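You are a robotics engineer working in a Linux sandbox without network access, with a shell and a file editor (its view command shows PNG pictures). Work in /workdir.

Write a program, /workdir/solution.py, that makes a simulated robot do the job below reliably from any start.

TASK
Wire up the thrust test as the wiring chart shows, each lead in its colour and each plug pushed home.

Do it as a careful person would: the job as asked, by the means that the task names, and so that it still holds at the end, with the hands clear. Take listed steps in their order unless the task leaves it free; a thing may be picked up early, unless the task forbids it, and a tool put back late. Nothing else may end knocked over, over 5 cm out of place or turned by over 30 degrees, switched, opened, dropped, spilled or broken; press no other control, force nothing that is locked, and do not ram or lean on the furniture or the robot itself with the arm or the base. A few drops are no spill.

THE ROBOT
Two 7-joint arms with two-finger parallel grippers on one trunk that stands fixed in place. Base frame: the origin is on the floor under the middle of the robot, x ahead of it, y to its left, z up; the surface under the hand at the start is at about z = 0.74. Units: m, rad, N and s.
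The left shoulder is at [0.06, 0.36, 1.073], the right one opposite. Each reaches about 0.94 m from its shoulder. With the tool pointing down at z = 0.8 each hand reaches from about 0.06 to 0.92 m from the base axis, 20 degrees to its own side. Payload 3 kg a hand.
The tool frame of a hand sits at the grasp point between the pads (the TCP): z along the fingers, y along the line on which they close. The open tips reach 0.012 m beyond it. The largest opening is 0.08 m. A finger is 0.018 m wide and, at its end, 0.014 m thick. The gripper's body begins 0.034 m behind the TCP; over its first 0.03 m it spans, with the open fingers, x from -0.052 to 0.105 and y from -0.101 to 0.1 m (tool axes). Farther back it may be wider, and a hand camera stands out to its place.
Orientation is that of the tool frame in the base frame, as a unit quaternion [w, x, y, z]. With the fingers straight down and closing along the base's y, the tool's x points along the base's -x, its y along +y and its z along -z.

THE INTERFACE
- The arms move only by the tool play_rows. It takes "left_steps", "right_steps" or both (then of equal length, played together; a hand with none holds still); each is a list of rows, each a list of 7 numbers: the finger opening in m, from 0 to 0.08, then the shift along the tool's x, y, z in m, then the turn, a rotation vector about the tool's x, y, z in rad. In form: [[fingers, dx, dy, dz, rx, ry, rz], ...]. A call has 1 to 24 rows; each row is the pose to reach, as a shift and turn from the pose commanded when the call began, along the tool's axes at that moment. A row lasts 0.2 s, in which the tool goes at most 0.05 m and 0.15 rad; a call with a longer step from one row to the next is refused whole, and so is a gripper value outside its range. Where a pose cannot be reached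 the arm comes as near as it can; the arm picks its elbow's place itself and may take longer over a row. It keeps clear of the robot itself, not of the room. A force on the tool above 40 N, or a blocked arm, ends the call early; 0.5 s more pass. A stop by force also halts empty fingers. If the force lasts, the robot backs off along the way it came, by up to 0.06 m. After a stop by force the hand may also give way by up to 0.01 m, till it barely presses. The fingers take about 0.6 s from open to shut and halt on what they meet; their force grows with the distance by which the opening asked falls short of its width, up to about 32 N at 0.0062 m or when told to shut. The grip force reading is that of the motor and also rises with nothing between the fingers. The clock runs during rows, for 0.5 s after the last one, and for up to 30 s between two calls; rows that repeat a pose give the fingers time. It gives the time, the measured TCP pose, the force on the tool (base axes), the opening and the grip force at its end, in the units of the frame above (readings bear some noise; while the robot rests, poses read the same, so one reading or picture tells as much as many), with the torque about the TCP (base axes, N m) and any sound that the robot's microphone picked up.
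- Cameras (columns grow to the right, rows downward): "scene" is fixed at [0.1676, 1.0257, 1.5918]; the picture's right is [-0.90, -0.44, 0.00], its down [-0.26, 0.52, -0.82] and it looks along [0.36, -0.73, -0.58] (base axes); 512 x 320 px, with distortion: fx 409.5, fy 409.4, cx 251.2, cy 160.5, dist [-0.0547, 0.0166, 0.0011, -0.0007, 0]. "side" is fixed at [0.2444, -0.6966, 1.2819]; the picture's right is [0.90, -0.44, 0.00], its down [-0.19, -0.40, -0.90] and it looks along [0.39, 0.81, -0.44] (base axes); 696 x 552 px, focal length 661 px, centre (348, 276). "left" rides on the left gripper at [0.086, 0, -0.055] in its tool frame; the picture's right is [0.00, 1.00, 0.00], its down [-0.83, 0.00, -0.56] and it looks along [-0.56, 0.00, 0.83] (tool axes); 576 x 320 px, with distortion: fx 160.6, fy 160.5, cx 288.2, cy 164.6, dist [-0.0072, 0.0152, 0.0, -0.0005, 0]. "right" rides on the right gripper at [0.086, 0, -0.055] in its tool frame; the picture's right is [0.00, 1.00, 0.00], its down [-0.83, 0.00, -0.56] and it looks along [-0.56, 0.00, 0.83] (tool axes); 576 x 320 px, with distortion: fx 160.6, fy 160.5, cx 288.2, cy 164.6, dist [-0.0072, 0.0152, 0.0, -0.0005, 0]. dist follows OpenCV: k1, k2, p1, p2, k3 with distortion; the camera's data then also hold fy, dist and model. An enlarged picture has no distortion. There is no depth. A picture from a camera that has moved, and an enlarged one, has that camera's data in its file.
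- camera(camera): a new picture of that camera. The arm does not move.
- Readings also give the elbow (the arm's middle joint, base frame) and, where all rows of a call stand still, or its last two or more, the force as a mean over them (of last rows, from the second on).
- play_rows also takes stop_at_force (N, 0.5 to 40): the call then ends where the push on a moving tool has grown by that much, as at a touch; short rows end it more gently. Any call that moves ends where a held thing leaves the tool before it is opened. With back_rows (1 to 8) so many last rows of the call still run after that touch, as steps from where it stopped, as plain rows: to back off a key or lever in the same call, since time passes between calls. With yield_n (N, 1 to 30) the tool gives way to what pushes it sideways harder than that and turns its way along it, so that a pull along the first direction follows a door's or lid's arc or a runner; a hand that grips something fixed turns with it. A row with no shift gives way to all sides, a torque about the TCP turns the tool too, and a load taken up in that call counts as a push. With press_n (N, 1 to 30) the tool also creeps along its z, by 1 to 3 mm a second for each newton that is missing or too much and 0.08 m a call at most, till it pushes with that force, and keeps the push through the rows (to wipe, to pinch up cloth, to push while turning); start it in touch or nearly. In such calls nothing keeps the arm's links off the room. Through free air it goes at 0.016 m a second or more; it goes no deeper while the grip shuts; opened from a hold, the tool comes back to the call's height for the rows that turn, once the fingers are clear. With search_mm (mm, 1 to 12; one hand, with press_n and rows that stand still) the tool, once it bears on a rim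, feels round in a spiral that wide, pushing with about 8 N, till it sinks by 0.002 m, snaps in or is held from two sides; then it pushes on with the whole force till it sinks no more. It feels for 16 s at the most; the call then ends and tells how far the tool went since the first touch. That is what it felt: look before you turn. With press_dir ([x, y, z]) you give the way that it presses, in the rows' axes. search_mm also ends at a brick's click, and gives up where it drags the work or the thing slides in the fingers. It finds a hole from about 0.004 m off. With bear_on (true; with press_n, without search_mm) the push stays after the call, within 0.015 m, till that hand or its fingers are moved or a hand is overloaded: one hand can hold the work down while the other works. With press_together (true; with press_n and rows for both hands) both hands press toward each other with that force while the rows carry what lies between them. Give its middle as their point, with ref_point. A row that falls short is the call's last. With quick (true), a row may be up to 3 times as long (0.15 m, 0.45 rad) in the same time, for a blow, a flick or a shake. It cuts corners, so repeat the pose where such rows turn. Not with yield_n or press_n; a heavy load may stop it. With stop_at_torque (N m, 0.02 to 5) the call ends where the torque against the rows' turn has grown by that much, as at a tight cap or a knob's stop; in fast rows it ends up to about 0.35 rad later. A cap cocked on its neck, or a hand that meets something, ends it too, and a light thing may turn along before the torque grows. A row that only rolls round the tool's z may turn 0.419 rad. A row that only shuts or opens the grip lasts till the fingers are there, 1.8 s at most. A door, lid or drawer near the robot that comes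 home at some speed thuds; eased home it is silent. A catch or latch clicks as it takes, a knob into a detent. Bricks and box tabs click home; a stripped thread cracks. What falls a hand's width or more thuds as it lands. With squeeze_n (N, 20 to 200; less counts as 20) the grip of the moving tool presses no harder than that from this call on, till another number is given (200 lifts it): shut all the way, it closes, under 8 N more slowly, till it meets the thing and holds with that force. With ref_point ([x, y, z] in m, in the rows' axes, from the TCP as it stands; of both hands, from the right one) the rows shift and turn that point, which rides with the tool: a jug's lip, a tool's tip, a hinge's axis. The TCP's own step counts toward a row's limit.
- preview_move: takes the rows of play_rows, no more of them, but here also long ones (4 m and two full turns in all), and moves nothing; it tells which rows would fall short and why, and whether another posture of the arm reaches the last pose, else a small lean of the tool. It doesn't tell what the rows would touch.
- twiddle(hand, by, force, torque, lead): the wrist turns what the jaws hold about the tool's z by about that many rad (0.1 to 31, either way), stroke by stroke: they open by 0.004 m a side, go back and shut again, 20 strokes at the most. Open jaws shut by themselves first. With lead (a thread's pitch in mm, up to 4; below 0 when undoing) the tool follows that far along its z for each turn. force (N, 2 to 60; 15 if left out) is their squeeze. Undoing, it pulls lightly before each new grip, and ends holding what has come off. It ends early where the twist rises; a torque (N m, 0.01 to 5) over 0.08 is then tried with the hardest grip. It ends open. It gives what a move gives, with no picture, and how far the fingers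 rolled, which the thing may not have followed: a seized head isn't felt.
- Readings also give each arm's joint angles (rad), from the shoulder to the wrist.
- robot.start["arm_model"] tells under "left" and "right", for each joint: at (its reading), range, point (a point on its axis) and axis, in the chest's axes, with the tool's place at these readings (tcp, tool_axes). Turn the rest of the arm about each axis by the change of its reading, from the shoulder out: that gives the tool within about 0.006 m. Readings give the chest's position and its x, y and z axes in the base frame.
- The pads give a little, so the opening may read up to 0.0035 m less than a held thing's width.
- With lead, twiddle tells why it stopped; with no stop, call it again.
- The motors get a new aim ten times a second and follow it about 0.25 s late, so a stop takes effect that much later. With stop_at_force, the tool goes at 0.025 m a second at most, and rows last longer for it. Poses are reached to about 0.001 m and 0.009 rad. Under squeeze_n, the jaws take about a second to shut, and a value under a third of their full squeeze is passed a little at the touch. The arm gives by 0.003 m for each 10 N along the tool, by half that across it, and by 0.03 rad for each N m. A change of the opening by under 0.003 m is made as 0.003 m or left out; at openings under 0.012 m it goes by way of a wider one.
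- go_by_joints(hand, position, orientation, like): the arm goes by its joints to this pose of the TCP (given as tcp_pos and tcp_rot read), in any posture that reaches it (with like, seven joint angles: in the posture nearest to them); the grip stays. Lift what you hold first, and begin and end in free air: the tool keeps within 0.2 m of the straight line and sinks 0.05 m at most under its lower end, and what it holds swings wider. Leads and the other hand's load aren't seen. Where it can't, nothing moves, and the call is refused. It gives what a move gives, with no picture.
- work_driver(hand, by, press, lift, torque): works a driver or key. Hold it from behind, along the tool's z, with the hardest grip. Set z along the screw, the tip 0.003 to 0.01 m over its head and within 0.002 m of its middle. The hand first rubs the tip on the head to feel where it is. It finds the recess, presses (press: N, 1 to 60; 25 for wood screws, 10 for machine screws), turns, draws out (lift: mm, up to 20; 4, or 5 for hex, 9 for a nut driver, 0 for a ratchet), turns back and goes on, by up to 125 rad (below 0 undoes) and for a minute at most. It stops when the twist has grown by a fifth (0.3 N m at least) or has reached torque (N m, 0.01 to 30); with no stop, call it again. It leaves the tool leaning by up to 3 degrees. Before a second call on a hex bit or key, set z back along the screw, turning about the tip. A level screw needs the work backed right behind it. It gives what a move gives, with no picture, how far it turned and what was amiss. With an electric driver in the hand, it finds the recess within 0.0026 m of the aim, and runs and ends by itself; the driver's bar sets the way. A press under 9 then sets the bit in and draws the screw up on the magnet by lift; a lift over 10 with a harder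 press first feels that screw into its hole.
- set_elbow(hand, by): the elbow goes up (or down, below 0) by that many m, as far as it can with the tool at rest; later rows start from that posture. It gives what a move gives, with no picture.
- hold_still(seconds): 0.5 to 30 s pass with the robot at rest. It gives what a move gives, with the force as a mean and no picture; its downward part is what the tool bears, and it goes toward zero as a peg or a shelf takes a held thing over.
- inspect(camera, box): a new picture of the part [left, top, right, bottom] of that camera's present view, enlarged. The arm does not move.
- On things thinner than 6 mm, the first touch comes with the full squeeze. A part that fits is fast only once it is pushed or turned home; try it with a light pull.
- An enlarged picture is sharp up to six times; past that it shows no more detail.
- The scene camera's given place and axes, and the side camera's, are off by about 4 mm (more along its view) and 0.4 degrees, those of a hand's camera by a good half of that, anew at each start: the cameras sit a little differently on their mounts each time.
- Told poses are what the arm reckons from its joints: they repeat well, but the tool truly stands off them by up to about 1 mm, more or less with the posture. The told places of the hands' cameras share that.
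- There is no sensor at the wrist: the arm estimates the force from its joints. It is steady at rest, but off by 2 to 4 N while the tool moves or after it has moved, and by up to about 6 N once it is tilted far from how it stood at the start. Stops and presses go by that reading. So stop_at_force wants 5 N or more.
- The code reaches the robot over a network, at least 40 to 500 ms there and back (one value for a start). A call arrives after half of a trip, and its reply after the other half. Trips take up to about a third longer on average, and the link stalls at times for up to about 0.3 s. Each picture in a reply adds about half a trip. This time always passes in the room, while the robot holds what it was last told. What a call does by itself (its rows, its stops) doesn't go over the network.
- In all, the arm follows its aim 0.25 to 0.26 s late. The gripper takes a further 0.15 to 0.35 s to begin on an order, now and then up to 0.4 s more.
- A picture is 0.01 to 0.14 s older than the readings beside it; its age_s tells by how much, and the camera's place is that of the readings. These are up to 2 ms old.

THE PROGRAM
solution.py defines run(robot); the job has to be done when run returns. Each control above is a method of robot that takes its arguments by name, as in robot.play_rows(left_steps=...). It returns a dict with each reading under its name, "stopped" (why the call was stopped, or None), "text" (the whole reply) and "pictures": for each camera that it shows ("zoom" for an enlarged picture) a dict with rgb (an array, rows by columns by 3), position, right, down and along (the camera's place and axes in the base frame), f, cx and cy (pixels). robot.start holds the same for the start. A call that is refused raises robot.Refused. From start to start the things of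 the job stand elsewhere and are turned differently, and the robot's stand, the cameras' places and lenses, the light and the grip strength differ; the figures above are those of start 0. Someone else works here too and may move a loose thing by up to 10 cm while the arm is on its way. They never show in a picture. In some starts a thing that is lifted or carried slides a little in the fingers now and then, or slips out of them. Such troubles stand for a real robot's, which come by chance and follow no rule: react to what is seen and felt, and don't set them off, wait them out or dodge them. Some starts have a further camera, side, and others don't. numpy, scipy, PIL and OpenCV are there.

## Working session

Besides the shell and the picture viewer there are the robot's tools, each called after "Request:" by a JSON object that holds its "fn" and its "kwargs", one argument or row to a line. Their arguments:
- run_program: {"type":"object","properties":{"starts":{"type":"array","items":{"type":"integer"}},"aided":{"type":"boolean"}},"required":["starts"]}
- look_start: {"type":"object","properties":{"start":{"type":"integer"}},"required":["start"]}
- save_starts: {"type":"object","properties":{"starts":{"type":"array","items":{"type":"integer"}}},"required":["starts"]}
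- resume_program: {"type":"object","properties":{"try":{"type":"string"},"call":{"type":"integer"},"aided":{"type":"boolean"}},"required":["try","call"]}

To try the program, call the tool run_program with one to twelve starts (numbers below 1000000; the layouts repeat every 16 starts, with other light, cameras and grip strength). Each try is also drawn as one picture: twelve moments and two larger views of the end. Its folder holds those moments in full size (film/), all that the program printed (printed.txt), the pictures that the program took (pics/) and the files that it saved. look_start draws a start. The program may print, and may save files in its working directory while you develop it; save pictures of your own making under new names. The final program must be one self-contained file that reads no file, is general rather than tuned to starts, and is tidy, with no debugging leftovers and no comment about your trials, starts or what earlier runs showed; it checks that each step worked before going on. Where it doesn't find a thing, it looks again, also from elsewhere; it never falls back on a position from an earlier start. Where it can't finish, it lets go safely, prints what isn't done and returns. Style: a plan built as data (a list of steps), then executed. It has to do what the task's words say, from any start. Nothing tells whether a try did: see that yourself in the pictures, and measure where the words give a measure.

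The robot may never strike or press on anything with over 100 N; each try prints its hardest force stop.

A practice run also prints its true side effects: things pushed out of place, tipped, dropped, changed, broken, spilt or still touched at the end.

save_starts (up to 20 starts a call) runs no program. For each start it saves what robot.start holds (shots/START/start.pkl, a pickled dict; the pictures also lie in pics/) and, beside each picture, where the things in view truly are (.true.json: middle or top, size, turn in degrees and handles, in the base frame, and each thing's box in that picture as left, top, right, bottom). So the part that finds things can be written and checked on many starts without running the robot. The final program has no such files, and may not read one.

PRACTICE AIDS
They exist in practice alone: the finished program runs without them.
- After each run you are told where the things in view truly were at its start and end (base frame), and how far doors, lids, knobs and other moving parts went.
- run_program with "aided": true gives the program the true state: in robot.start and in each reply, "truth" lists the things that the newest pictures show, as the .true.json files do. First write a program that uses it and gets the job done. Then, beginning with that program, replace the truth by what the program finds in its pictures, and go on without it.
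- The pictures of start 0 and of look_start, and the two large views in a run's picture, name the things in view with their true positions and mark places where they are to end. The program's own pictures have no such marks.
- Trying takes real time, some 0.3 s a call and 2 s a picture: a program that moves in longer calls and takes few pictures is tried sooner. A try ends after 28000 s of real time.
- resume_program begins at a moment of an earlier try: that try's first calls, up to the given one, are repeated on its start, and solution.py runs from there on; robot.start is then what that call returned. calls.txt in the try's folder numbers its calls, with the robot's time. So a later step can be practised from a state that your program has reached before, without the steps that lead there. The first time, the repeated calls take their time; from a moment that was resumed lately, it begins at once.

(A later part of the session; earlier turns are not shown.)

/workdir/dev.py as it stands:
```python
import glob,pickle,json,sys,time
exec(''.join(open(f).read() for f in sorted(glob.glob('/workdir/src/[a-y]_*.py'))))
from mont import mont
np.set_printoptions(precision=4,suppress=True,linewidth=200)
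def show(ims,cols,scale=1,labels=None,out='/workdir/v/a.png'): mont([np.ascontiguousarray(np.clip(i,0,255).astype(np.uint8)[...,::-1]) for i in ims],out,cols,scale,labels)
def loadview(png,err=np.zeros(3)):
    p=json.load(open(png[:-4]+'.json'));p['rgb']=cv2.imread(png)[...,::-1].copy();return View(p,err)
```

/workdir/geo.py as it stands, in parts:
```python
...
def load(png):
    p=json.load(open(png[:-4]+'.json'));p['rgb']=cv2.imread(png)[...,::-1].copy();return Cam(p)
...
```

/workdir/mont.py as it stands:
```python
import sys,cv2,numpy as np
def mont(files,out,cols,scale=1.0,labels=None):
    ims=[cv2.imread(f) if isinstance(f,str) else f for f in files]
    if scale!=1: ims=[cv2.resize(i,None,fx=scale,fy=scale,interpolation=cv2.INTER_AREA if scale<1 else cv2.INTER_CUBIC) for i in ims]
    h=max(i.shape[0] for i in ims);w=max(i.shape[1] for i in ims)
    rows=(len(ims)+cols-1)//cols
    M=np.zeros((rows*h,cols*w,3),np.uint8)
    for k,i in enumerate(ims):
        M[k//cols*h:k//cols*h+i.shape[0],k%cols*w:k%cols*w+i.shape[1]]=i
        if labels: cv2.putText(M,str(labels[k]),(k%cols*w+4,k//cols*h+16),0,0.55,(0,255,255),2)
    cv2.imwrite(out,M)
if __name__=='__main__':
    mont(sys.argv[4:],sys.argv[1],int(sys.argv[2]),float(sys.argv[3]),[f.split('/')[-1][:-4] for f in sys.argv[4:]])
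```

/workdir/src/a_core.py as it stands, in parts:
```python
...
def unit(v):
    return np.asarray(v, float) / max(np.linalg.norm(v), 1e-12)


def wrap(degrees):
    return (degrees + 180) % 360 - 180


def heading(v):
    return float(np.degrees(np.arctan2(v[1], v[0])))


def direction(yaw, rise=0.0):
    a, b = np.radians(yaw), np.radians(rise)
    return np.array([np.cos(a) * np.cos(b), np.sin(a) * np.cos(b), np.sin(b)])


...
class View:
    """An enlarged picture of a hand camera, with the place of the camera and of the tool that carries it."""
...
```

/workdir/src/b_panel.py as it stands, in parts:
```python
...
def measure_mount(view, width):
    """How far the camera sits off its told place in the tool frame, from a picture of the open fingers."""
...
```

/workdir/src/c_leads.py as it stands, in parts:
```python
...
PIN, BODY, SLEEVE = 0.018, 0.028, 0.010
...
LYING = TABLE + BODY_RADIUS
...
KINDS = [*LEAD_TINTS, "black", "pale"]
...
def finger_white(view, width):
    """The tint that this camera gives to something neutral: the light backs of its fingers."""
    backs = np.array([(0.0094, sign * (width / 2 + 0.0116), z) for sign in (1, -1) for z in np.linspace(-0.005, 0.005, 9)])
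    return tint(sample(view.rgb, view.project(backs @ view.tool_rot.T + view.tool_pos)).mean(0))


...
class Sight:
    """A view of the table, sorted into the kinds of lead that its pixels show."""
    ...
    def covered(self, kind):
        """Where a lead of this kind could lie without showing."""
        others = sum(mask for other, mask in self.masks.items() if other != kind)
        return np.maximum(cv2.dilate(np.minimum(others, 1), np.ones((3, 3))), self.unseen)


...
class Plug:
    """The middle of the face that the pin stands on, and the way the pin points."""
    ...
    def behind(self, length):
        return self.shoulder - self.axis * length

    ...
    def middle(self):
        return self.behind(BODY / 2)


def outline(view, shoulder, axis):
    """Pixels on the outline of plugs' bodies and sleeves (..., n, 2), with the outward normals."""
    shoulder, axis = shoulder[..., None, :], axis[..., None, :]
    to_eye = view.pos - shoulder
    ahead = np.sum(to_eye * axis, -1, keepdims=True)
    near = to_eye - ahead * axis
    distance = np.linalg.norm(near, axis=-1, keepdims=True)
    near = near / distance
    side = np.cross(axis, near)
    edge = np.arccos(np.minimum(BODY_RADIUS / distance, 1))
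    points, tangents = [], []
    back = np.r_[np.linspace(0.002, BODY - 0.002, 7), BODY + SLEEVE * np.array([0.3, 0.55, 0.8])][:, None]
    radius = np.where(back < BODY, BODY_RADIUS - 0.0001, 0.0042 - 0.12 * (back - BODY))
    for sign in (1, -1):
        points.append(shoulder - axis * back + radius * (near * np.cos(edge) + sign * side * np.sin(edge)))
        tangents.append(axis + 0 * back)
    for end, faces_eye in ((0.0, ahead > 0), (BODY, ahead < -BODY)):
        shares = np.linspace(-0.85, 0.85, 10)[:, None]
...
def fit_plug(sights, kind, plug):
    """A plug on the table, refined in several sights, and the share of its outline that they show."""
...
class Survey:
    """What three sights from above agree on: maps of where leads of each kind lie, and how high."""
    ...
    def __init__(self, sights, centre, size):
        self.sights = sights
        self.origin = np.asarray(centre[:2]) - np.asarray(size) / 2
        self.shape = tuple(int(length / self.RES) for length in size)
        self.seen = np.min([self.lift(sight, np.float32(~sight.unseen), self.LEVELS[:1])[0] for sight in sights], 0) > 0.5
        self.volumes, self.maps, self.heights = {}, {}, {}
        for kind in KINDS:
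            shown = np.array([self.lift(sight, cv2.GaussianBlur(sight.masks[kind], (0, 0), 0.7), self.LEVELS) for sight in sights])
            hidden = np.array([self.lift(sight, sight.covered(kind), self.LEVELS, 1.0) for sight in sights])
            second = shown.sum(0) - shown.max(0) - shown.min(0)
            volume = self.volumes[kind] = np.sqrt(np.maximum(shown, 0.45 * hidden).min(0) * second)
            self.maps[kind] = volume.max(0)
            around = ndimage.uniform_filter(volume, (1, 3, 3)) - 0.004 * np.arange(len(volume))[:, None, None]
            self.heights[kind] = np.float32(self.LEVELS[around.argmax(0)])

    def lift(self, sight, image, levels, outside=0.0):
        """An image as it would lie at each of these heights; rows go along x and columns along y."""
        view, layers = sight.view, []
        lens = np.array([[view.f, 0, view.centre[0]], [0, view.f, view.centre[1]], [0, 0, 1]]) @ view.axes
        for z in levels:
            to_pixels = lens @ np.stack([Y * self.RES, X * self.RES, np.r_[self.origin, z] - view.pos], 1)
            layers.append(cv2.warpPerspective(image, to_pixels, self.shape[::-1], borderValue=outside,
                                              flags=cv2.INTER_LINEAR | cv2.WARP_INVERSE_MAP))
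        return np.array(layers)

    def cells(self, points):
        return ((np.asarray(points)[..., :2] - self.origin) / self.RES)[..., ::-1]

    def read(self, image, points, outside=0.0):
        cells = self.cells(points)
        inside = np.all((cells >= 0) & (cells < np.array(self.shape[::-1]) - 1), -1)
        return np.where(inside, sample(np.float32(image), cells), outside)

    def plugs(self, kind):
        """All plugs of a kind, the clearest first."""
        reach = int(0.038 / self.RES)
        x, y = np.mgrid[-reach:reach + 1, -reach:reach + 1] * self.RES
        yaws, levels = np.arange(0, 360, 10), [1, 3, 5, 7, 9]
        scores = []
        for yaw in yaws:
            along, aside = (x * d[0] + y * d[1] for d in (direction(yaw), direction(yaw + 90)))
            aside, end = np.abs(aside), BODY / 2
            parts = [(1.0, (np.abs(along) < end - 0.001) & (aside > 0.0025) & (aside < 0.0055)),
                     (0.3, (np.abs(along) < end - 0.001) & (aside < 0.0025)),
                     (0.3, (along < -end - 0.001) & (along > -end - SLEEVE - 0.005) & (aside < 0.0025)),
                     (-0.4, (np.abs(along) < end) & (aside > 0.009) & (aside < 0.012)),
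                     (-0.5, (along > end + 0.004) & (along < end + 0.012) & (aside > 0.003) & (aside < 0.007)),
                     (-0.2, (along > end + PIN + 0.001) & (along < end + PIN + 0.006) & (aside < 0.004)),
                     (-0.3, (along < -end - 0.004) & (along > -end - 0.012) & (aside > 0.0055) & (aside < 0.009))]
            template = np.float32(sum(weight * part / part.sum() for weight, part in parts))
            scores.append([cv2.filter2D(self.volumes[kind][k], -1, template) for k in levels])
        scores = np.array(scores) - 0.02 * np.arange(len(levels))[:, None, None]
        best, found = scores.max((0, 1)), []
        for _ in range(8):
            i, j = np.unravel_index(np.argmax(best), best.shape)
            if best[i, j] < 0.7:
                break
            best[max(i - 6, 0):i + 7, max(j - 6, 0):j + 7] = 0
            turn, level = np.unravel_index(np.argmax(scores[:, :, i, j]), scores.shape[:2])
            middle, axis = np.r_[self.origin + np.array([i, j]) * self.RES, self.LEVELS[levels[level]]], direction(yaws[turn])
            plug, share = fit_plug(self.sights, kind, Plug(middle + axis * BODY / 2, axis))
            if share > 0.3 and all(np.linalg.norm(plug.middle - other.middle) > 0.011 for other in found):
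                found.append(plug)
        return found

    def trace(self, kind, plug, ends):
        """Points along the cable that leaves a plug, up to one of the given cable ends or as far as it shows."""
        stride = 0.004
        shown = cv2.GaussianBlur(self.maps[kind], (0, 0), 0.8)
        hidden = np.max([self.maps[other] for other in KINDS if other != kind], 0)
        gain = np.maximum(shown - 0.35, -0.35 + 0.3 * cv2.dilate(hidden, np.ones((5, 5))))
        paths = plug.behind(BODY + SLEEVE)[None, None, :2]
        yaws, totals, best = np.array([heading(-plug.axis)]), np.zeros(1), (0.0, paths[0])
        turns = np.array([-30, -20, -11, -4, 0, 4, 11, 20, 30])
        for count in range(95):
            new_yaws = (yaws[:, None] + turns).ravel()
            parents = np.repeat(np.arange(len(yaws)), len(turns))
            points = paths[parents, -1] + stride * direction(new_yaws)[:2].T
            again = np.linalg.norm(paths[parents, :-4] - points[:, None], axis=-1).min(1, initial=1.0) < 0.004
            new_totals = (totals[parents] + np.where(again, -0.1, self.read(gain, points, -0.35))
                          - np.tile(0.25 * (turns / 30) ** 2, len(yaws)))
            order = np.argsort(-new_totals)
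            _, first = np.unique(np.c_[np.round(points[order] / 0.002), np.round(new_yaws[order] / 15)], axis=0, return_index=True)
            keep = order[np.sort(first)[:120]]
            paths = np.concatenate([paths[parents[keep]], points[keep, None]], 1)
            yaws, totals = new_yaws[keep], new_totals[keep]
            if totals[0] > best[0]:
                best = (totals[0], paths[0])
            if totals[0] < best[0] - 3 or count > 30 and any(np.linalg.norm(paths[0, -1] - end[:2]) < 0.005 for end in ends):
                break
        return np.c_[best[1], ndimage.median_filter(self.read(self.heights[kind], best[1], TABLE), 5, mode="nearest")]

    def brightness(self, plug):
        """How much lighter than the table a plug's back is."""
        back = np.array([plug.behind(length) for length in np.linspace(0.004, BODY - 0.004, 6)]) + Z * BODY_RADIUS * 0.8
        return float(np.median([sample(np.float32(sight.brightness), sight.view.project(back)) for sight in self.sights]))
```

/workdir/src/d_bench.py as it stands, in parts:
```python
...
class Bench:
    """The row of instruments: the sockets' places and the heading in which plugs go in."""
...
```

Request:
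{"fn": "run_program", "kwargs": {
  "starts": [42,63,21],
  "aided": true
}}

```text
start 42: the program ran to its end; ended at 57 s after 39 calls; force stops 0; side effects: none; picture: runs/009_start42/film.png
truly, at the start (base frame, m): black lead middle [0.6, 0.328, 0.743]; black plug middle [0.678, 0.385, 0.746], turned -69.0 degrees; black plug middle [0.697, 0.337, 0.746], turned -69.0 degrees; green lead middle [0.514, 0.206, 0.742]; green plug middle [0.601, 0.269, 0.746], turned -68.0 degrees; green plug middle [0.62, 0.22, 0.746], turned -68.0 degrees; red lead middle [0.555, 0.116, 0.743]; red plug middle [0.644, 0.156, 0.746], turned -80.0 degrees; red plug middle [0.644, 0.129, 0.747], turned -60.0 degrees; yellow lead middle [0.623, 0.063, 0.745]; yellow plug middle [0.722, 0.059, 0.746], turned -104.0 degrees; yellow plug middle [0.711, 0.008, 0.746], turned -111.0 degrees; white lead middle [0.523, -0.062, 0.742]; white plug middle [0.639, -0.041, 0.746], turned -85.0 degrees; white plug middle [0.628, -0.056, 0.746], turned -77.0 degrees; blue lead middle [0.572, -0.129, 0.743]
truly, at the end (base frame, m): black lead middle [0.6, 0.328, 0.743]; black plug middle [0.678, 0.385, 0.746], turned -69.0 degrees; black plug middle [0.697, 0.337, 0.746], turned -69.0 degrees; green lead middle [0.514, 0.206, 0.742]; green plug middle [0.601, 0.269, 0.746], turned -68.0 degrees; green plug middle [0.62, 0.22, 0.746], turned -68.0 degrees; red lead middle [0.555, 0.116, 0.743]; red plug middle [0.644, 0.156, 0.746], turned -80.0 degrees; red plug middle [0.644, 0.129, 0.747], turned -60.0 degrees; yellow lead middle [0.623, 0.063, 0.745]; yellow plug middle [0.722, 0.059, 0.746], turned -104.0 degrees; yellow plug middle [0.711, 0.008,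 0.746], turned -111.0 degrees; white lead middle [0.523, -0.062, 0.742]; white plug middle [0.639, -0.041, 0.746], turned -85.0 degrees; white plug middle [0.628, -0.056, 0.746], turned -77.0 degrees; blue lead middle [0.572, -0.129, 0.743]

start 63: the program ran to its end; ended at 50 s after 39 calls; force stops 0; side effects: none; picture: runs/009_start63/film.png
truly, at the start (base frame, m): black lead middle [0.639, 0.312, 0.743]; black plug middle [0.723, 0.36, 0.746], turned -75.0 degrees; black plug middle [0.736, 0.31, 0.746], turned -75.0 degrees; green lead middle [0.571, 0.251, 0.742]; green plug middle [0.677, 0.264, 0.746], turned -97.0 degrees; green plug middle [0.671, 0.213, 0.746], turned -97.0 degrees; red lead middle [0.67, 0.118, 0.743]; red plug middle [0.758, 0.159, 0.746], turned -81.0 degrees; red plug middle [0.767, 0.107, 0.746], turned -81.0 degrees; yellow lead middle [0.57, 0.011, 0.742]; yellow plug middle [0.667, 0.045, 0.746], turned -86.0 degrees; yellow plug middle [0.671, -0.007, 0.746], turned -86.0 degrees; white lead middle [0.628, -0.101, 0.742]; white plug middle [0.734, -0.058, 0.746], turned -81.0 degrees; white plug middle [0.742, -0.11, 0.746], turned -81.0 degrees; blue lead middle [0.662, -0.159, 0.744]
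truly, at the end (base frame, m): black lead middle [0.639, 0.312, 0.743]; black plug middle [0.723, 0.36, 0.746], turned -75.0 degrees; black plug middle [0.736, 0.31, 0.746], turned -75.0 degrees; green lead middle [0.571, 0.251, 0.742]; green plug middle [0.677, 0.264, 0.746], turned -97.0 degrees; green plug middle [0.671, 0.213, 0.746], turned -97.0 degrees; red lead middle [0.67, 0.118, 0.743]; red plug middle [0.758, 0.159, 0.746], turned -81.0 degrees; red plug middle [0.767, 0.107, 0.746], turned -81.0 degrees; yellow lead middle [0.57, 0.011, 0.742]; yellow plug middle [0.667, 0.045, 0.746], turned -86.0 degrees; yellow plug middle [0.671, -0.007, 0.746], turned -86.0 degrees; white lead middle [0.628, -0.101, 0.742]; white plug middle [0.734, -0.058, 0.746], turned -81.0 degrees; white plug middle [0.742, -0.11, 0.746], turned -81.0 degrees; blue lead middle [0.662, -0.159, 0.744]

start 21: the program ran to its end; ended at 48 s after 39 calls; force stops 0; side effects: none; picture: runs/009_start21/film.png
truly, at the start (base frame, m): black lead middle [0.573, 0.358, 0.743]; black plug middle [0.669, 0.372, 0.746], turned -97.0 degrees; black plug middle [0.663, 0.32, 0.746], turned -97.0 degrees; green lead middle [0.575, 0.211, 0.742]; green plug middle [0.67, 0.259, 0.746], turned -77.0 degrees; green plug middle [0.682, 0.208, 0.746], turned -77.0 degrees; red lead middle [0.657, 0.177, 0.744]; red plug middle [0.755, 0.197, 0.746], turned -104.0 degrees; red plug middle [0.742, 0.147, 0.746], turned -104.0 degrees; yellow lead middle [0.615, 0.001, 0.742]; yellow plug middle [0.706, 0.054, 0.746], turned -70.0 degrees; yellow plug middle [0.715, 0.004, 0.746], turned -74.0 degrees; white lead middle [0.621, -0.072, 0.742]; white plug middle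 [0.731, -0.04, 0.746], turned -84.0 degrees; white plug middle [0.735, -0.091, 0.746], turned -87.0 degrees; blue lead middle [0.607, -0.136, 0.744]
truly, at the end (base frame, m): black lead middle [0.573, 0.358, 0.743]; black plug middle [0.669, 0.372, 0.746], turned -97.0 degrees; black plug middle [0.663, 0.32, 0.746], turned -97.0 degrees; green lead middle [0.575, 0.211, 0.742]; green plug middle [0.67, 0.259, 0.746], turned -77.0 degrees; green plug middle [0.682, 0.208, 0.746], turned -77.0 degrees; red lead middle [0.657, 0.177, 0.744]; red plug middle [0.755, 0.197, 0.746], turned -104.0 degrees; red plug middle [0.742, 0.147, 0.746], turned -104.0 degrees; yellow lead middle [0.615, 0.001, 0.742]; yellow plug middle [0.706, 0.054, 0.746], turned -70.0 degrees; yellow plug middle [0.715, 0.004, 0.746], turned -74.0 degrees; white lead middle [0.621, -0.072, 0.742]; white plug middle [0.731, -0.04, 0.746], turned -84.0 degrees; white plug middle [0.735, -0.091, 0.746], turned -87.0 degrees; blue lead middle [0.607, -0.136, 0.744]
```

```bash
cd /workdir; cat >> dev.py <<'E'
from types import SimpleNamespace as NS
DRAW=dict(red=(255,40,40),yellow=(255,230,0),green=(0,220,0),blue=(60,90,255),black=(150,60,200),pale=(255,255,255))
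def loadrun(d):
    log,calls,extra=pickle.load(open(d+'/log.pkl','rb'));hands={}
    for l in log:
        if l['side'] not in hands and (l['tag']=='finger' or 'calibrate' in l['stack']):
            e=measure_mount(View(l['pic'],np.zeros(3)),l['width']);hands[l['side']]=(e,finger_white(View(l['pic'],e),l['width']))
    B=Bench(np.array(extra['sockets']),extra['yaw'])
    def sight(l):
        e,w=hands[l['side']];return Sight(View(l['pic'],e),NS(width=l['width'],white=w),B)
    return log,calls,B,sight
def mapimg(S,k=1.5):
    im=sum(S.maps[c][...,None]*np.array(DRAW[c]) for c in KINDS)+(~S.seen)[...,None]*40
    return cv2.resize(np.clip(im,0,255).astype(np.uint8),None,fx=k,fy=k)
def drawlead(im,S,plugs,traces,k=1.5):
    q=lambda p:tuple(int(v) for v in (S.cells(p)+0.5)*k)
    for p in plugs: cv2.arrowedLine(im,q(p.behind(BODY)),q(p.behind(-PIN)),(0,255,255),1,tipLength=0.2)
    for t in traces:
        for p in t[::2]: cv2.circle(im,q(p),1 if p[2]<0.748 else 2,(0,0,0) if p[2]<0.748 else (255,128,0),-1)
def trueplugs(truth):
    return [(t['name'].split()[0],np.array(t['centre'])-direction(t['yaw']+90,90-t['tilt'])*(0.004 if t['size'][2]>0.054 else 0.002),t['yaw']+90,t['tilt']) for t in truth if t['name'].endswith('plug')]
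E
cat > t7.py <<'E'
from dev import *
ims=[]
for d in sys.argv[1:]:
    log,calls,B,sight=loadrun(d)
    L=[l for l in log if l['tag'].startswith('survey')]
    for i in range(0,len(L),3):
        t0=time.time();ss=[sight(l) for l in L[i:i+3]];t1=time.time()
        S=Survey(ss,[B.sockets[0,0]-0.19,float(L[i]['tag'].split()[1])],(0.38,0.44));t2=time.time()
        im=mapimg(S);T=trueplugs(L[i]['truth']);out=''
        for k in KINDS:
            P=S.plugs(k);tr=[S.trace(k,p,[o.behind(BODY+SLEEVE) for o in P if o is not p]) for p in P]
            drawlead(im,S,P,tr)
            for p,t in zip(P,tr):
                m=[x for x in T if np.linalg.norm(x[1]-p.middle)<0.02]
                m=min(m,key=lambda x:np.linalg.norm(x[1]-p.middle)) if m else None
                out+=' %s[%s z%.1f p%.0f L%d%s]'%(k[:3],'%.1f %.0f'%(1e3*np.linalg.norm((m[1]-p.middle)[:2]),wrap(heading(p.axis)-m[2])) if m else '?',1e3*(p.middle[2]-LYING),np.degrees(p.axis[2]),4*len(t),' b%.2f'%S.brightness(p) if k=='pale' else '')
        print('%.1f %.1f %.1f'%(t1-t0,t2-t1,time.time()-t2),out)
        ims.append(im[::-1,::-1])
show(ims,4)
E
python3 t7.py runs/009_*
```

```text
0.4 0.5 6.4 
0.4 0.4 6.8 
0.3 0.4 6.6 
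0.4 0.4 6.6 
0.4 0.5 6.8 
0.4 0.4 7.3 
0.4 0.4 7.0 
0.4 0.5 6.7 
0.4 0.4 6.9 
0.4 0.4 7.0 
0.4 0.4 6.7 
0.3 0.4 6.4 <string>:591: RuntimeWarning: invalid value encountered in sqrt
/workdir/dev.py:21: RuntimeWarning: invalid value encountered in cast
  return cv2.resize(np.clip(im,0,255).astype(np.uint8),None,fx=k,fy=k)
```

View /workdir/v/a.png

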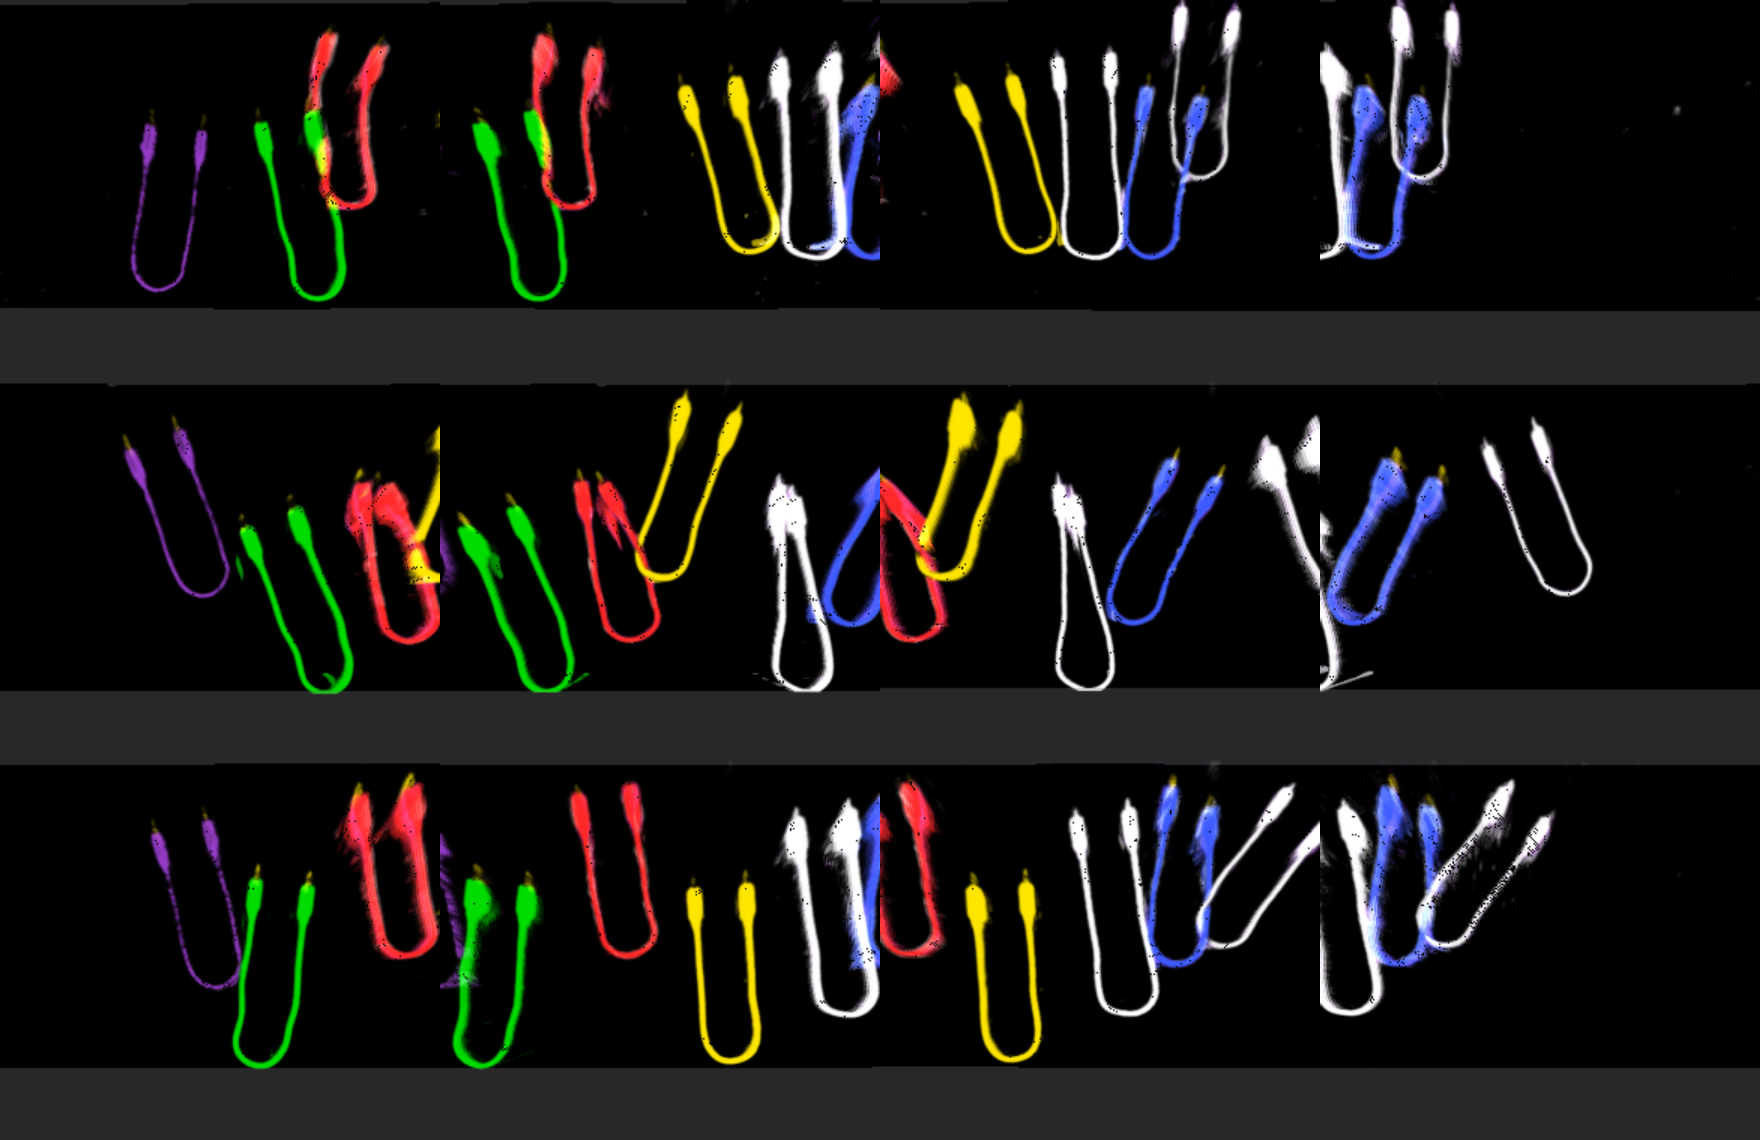

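```bash
cd /workdir; python3 - <<'E'
s=open('src/c_leads.py').read()
a=s.index("        for kind in KINDS:\n            shown = np.array([self.lift");b=s.index("    def cells(self")
s=s[:a]+'''        for kind in KINDS:
            masks = [cv2.GaussianBlur(sight.masks[kind], (0, 0), 0.7) for sight in sights]
            covers = [sight.covered(kind) for sight in sights]
            volume = self.volumes[kind] = self.agree(masks, covers, self.LEVELS)
            lying = [cv2.dilate(self.drop(sight, volume[:2]), np.ones((3, 3))) for sight in sights]
            raised = self.agree([np.maximum(mask - 1.5 * part, 0) for mask, part in zip(masks, lying)],
                                [np.maximum(cover, part) for cover, part in zip(covers, lying)], self.LEVELS[2:])
            sure = np.concatenate([volume[:2], np.minimum(volume[2:], 1.5 * raised)])
            self.maps[kind] = sure.max(0)
            around = ndimage.uniform_filter(sure + volume, (1, 3, 3)) - 0.01 * np.arange(len(volume))[:, None, None]
            self.heights[kind] = np.float32(self.LEVELS[around.argmax(0)])

    def homography(self, view, z):
        """From the cells of a map at height z (rows along x, columns along y) to a view's pixels."""
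        lens = np.array([[view.f, 0, view.centre[0]], [0, view.f, view.centre[1]], [0, 0, 1]]) @ view.axes
        return lens @ np.stack([Y * self.RES, X * self.RES, np.r_[self.origin, z] - view.pos], 1)

    def lift(self, sight, image, levels, outside=0.0):
        """An image as it would lie at each of these heights."""
        return np.array([cv2.warpPerspective(image, self.homography(sight.view, z), self.shape[::-1], borderValue=outside,
                                             flags=cv2.INTER_LINEAR | cv2.WARP_INVERSE_MAP) for z in levels])

    def drop(self, sight, layers):
        """The lowest layers of a volume as a sight would show them."""
        return np.max([cv2.warpPerspective(layer, self.homography(sight.view, z), tuple(sight.view.size))
                       for layer, z in zip(layers, self.LEVELS)], 0)

    def agree(self, masks, covers, levels):
        """Where in space two sights show something and the third does not deny it."""
        shown = np.array([self.lift(sight, mask, levels) for sight, mask in zip(self.sights, masks)])
        hidden = np.array([self.lift(sight, cover, levels, 1.0) for sight, cover in zip(self.sights, covers)])
        second = np.minimum(shown[:2].max(0), np.maximum(shown[:2].min(0), shown[2]))
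        return np.sqrt(np.maximum(shown, 0.45 * hidden).min(0) * second)

'''+s[b:]
a=s.index("    def plugs(self");b=s.index("    def trace(self")
s=s[:a]+'''    def plugs(self, kind):
        """All plugs of a kind, the clearest first."""
        reach, yaws = int(0.038 / self.RES), np.arange(0, 360, 10)
        x, y = np.mgrid[-reach:reach + 1, -reach:reach + 1] * self.RES
        templates = np.float32([plug_template(x, y, yaw).ravel() for yaw in yaws])
        candidates = []
        for level in range(1, 12, 2):
            layer = self.volumes[kind][level]
            cells = np.nonzero(cv2.blur(layer, (5, 5)) > 0.55)
            patches = np.lib.stride_tricks.sliding_window_view(np.pad(layer, reach), x.shape)[cells]
            scores = patches.reshape(-1, x.size) @ templates.T - 0.01 * level
            candidates += [(row.max(), yaws[row.argmax()], *(self.origin + np.array(cell) * self.RES), self.LEVELS[level])
                           for row, *cell in zip(scores, *cells) if row.max() > 0.6]
        tried, found = [], []
        for _, yaw, *middle in sorted(candidates, reverse=True):
            rough = Plug(middle + direction(yaw) * BODY / 2, direction(yaw))
            if len(tried) < 10 and not any(rough.overlaps(other) for other in tried + found):
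                tried.append(rough)
                plug, share = fit_plug(self.sights, kind, rough)
                if share > 0.3 and not any(plug.overlaps(other) for other in found):
                    found.append(plug)
        return found

'''+s[b:]
s=s.replace('''        return self.behind(BODY / 2)

''','''        return self.behind(BODY / 2)

    def overlaps(self, other):
        apart = (self.middle - other.middle)[:2]
        along = apart @ unit(other.axis[:2])
        return abs(along) < 0.8 * BODY and apart @ apart - along ** 2 < 0.01 ** 2


def plug_template(x, y, yaw):
    """Weights that score a plug with its middle at x = y = 0 and its pin toward yaw."""
    along, aside = (x * d[0] + y * d[1] for d in (direction(yaw), direction(yaw + 90)))
    aside, end = np.abs(aside), BODY / 2
    parts = [(1.0, -end + 0.001, end - 0.001, 0.0025, 0.0055), (0.3, -end + 0.001, end - 0.001, 0.0, 0.0025),
             (0.3, -end - SLEEVE - 0.008, -end - 0.001, 0.0, 0.0025), (-0.4, -end, end, 0.009, 0.012),
             (-0.5, end + 0.004, end + 0.012, 0.003, 0.007), (-0.2, end + PIN + 0.001, end + PIN + 0.006, 0.0, 0.004),
             (-0.3, -end - 0.012, -end - 0.004, 0.0055, 0.009)]
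    zones = [(along > back) & (along < front) & (aside >= inner) & (aside < outer) for _, back, front, inner, outer in parts]
    return sum(part[0] * zone / zone.sum() for part, zone in zip(parts, zones))

''')
open('src/c_leads.py','w').write(s)
E
python3 t7.py runs/009_*
```

```text
Traceback (most recent call last):
  File "/workdir/t7.py", line 11, in <module>
    P=S.plugs(k);tr=[S.trace(k,p,[o.behind(BODY+SLEEVE) for o in P if o is not p]) for p in P]
                     ~~~~~~~^^^^^^^^^^^^^^^^^^^^^^^^^^^^^^^^^^^^^^^^^^^^^^^^^^^^^^
  File "<string>", line 681, in trace
  File "<string>", line 37, in direction
ValueError: setting an array element with a sequence. The requested array has an inhomogeneous shape after 1 dimensions. The detected shape was (3,) + inhomogeneous part.
```

View /workdir/v/a.png

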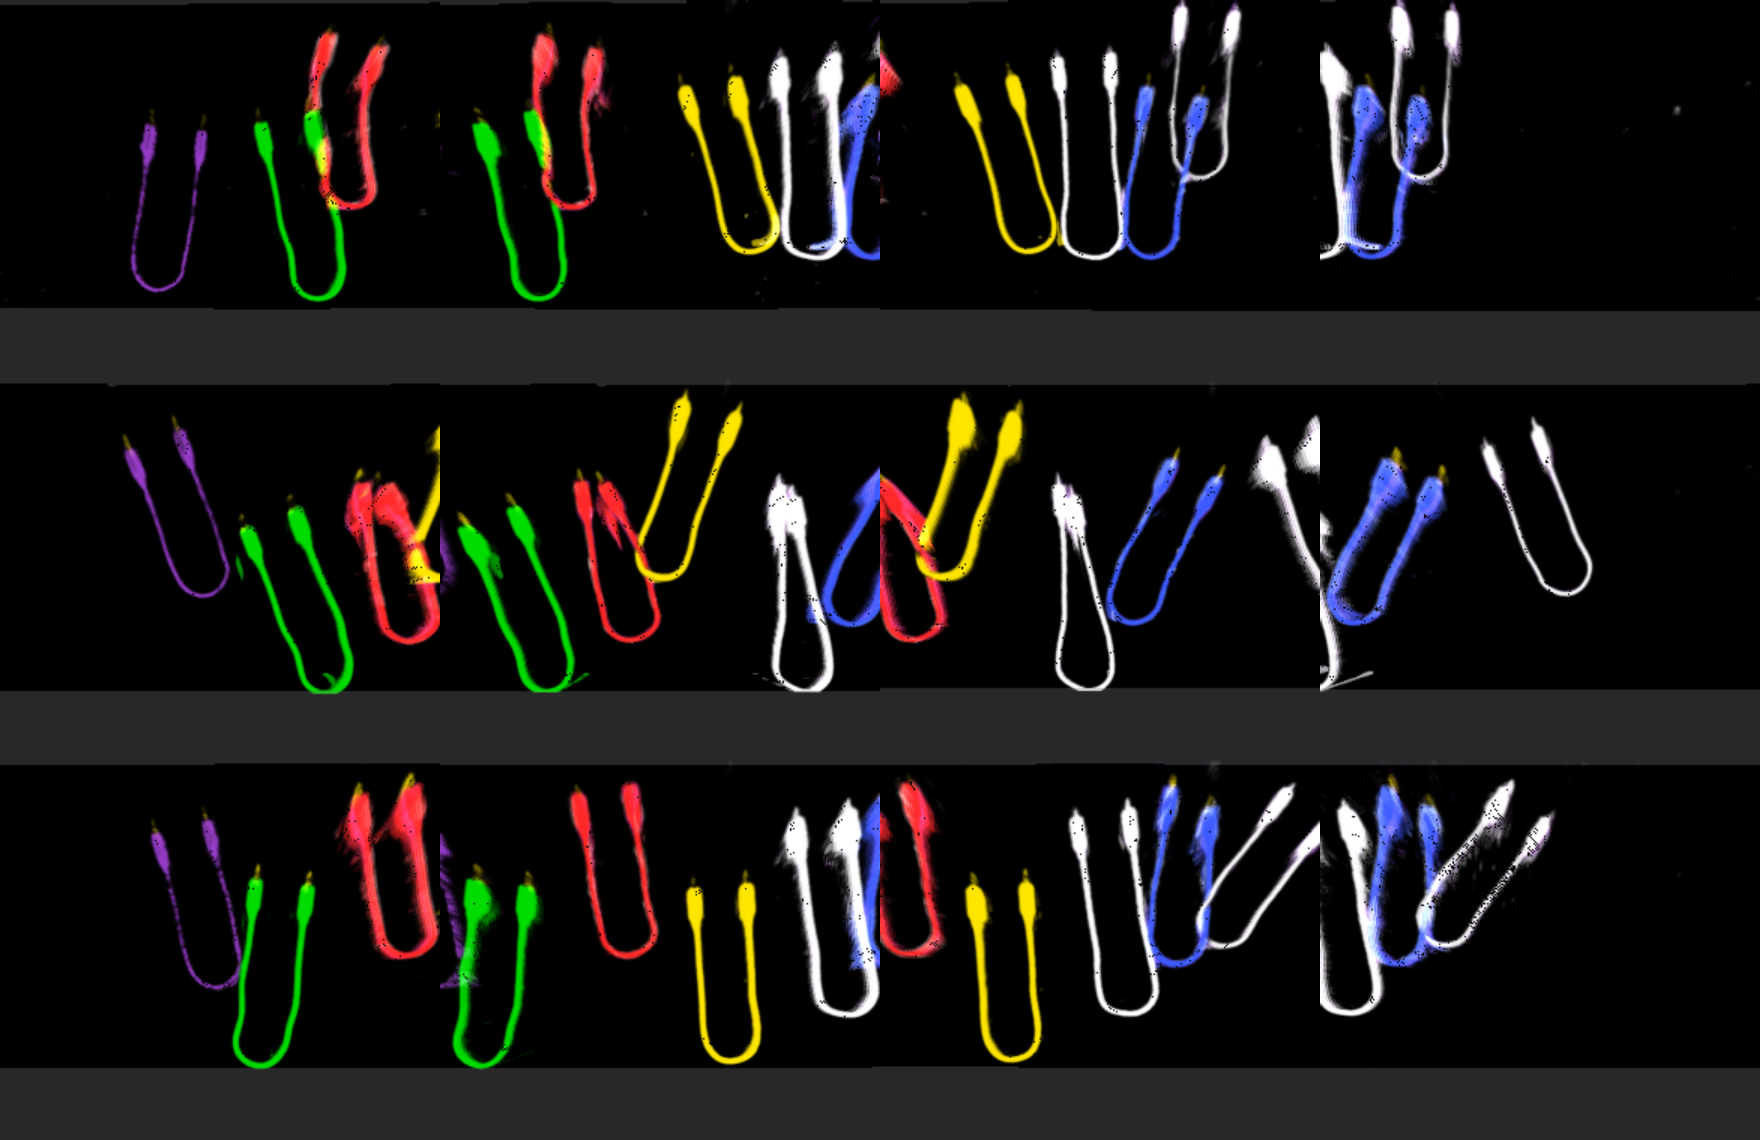

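```bash
cd /workdir; python3 - <<'E'
s=open('src/a_core.py').read()
s=s.replace('''    a, b = np.radians(yaw), np.radians(rise)
    return np.array([np.cos(a) * np.cos(b), np.sin(a) * np.cos(b), np.sin(b)])''','''    a, b = np.broadcast_arrays(np.radians(yaw), np.radians(rise))
    return np.stack([np.cos(a) * np.cos(b), np.sin(a) * np.cos(b), np.sin(b)], -1)''')
open('src/a_core.py','w').write(s)
s=open('src/c_leads.py').read()
s=s.replace("direction(new_yaws)[:2].T","direction(new_yaws)[:, :2]")
open('src/c_leads.py','w').write(s)
E
python3 t7.py runs/009_*
```

```text
0.3 0.8 2.7  red[1.7 1 z1.3 p0 L276] red[2.0 1 z1.9 p0 L276] gre[2.4 -1 z-0.1 p-2 L320] gre[2.0 -2 z0.4 p-2 L320] bla[2.5 2 z-0.4 p-11 L256] bla[1.6 3 z-1.8 p-19 L280]
0.4 0.9 5.0  red[2.1 -1 z0.1 p3 L280] red[2.1 -1 z0.2 p0 L280] yel[2.5 -1 z0.6 p-2 L300] yel[2.2 -1 z1.4 p-3 L300] gre[3.0 -1 z-1.3 p2 L320] gre[1.5 -0 z-2.6 p-1 L320] blu[? z2.3 p-0 L152] pal[2.2 0 z2.0 p-0 L168 b0.75] pal[1.7 -0 z2.6 p-2 L188 b0.76] pal[? z-0.9 p12 L172 b-0.13]
0.4 0.9 2.6  yel[0.2 -2 z-1.8 p5 L300] yel[0.4 -0 z-1.5 p4 L304] blu[? z-1.4 p-4 L280] blu[? z0.2 p-2 L280] pal[0.5 -0 z0.7 p-3 L360 b0.66] pal[0.7 0 z-0.0 p-3 L360 b0.66] pal[? z1.1 p-6 L284 b0.45] pal[? z0.2 p-4 L284 b0.52]
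0.4 0.8 2.2  blu[? z0.8 p-2 L280] blu[? z0.9 p-7 L280] pal[0.6 -0 z0.5 p0 L176 b0.71] pal[? z-0.1 p0 L280 b0.41] pal[? z-0.2 p2 L280 b0.48]
0.4 0.9 3.0  red[0.4 -0 z1.1 p1 L280] red[0.7 1 z0.9 p-4 L280] yel[? z-5.4 p-2 L76] gre[1.3 -0 z1.0 p0 L316] gre[1.9 -1 z0.9 p-0 L320] gre[? z-2.8 p-1 L44] bla[1.9 1 z1.9 p-6 L272] bla[2.0 0 z0.9 p-6 L276]
0.4 0.8 5.2  red[0.6 0 z3.1 p-3 L280] red[0.5 0 z1.7 p-2 L280] yel[0.9 -0 z2.5 p9 L300] yel[0.5 -1 z4.1 p9 L196] yel[? z7.3 p5 L160] gre[0.9 -1 z0.2 p3 L320] gre[0.3 -1 z0.9 p3 L320] blu[? z2.3 p6 L176] blu[? z-1.4 p12 L44] pal[1.1 -4 z0.3 p-3 L356 b1.00] pal[1.4 -0 z0.3 p2 L356 b1.01]
0.4 0.8 4.1  red[0.2 -3 z0.9 p3 L352] yel[1.0 -1 z1.3 p3 L296] yel[2.4 -1 z3.5 p5 L296] yel[? z6.1 p-2 L180] blu[? z0.8 p-1 L280] blu[? z1.0 p-0 L280] pal[? z-0.3 p-3 L112 b0.68] pal[1.3 -2 z0.5 p-1 L356 b0.93] pal[1.3 0 z-0.1 p-1 L356 b0.95] pal[? z0.2 p-3 L4 b0.70]
0.4 0.9 2.0  blu[? z-0.1 p-0 L280] blu[? z0.2 p0 L280] pal[? z0.9 p0 L280 b0.69] pal[? z-0.3 p-1 L280 b0.67]
0.4 1.0 2.7  red[0.6 2 z1.7 p2 L160] red[0.8 1 z2.1 p2 L132] red[? z-0.8 p17 L132] gre[1.9 0 z0.8 p0 L212] gre[1.7 0 z0.3 p2 L320] gre[? z-3.8 p2 L152] bla[2.0 -0 z-0.4 p-10 L264] bla[3.0 -0 z0.3 p-3 L260]
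0.4 0.8 5.6  red[0.3 -1 z1.6 p2 L200] red[1.6 0 z2.0 p1 L280] red[? z-3.1 p10 L132] yel[0.6 -1 z2.0 p-4 L304] yel[0.2 -3 z0.5 p-1 L232] yel[? z-5.6 p-3 L164] gre[1.4 0 z-1.0 p0 L320] gre[1.6 2 z-0.1 p-2 L320] blu[? z1.7 p6 L140] pal[1.5 1 z2.2 p3 L356 b1.00] pal[1.1 2 z1.7 p2 L356 b1.00]
0.3 0.8 4.0  red[? z0.4 p11 L376] yel[2.2 2 z0.4 p-0 L208] yel[1.4 0 z0.1 p1 L200] yel[? z-4.3 p7 L148] yel[? z-8.6 p-3 L188] blu[? z1.6 p6 L280] blu[? z0.9 p2 L280] pal[0.9 -0 z1.6 p0 L236 b0.99] pal[0.4 1 z2.1 p3 L356 b0.95] pal[? z0.7 p-4 L284 b0.64] pal[? z0.2 p-2 L280 b0.67] pal[? z-4.6 p5 L176 b0.68]
0.4 0.8 2.6  blu[? z-0.8 p4 L384] pal[1.2 -5 z1.8 p6 L196 b0.92] pal[? z0.4 p-4 L284 b0.58] pal[? z0.6 p-7 L284 b0.63] pal[? z-0.2 p21 L92 b0.03]
```

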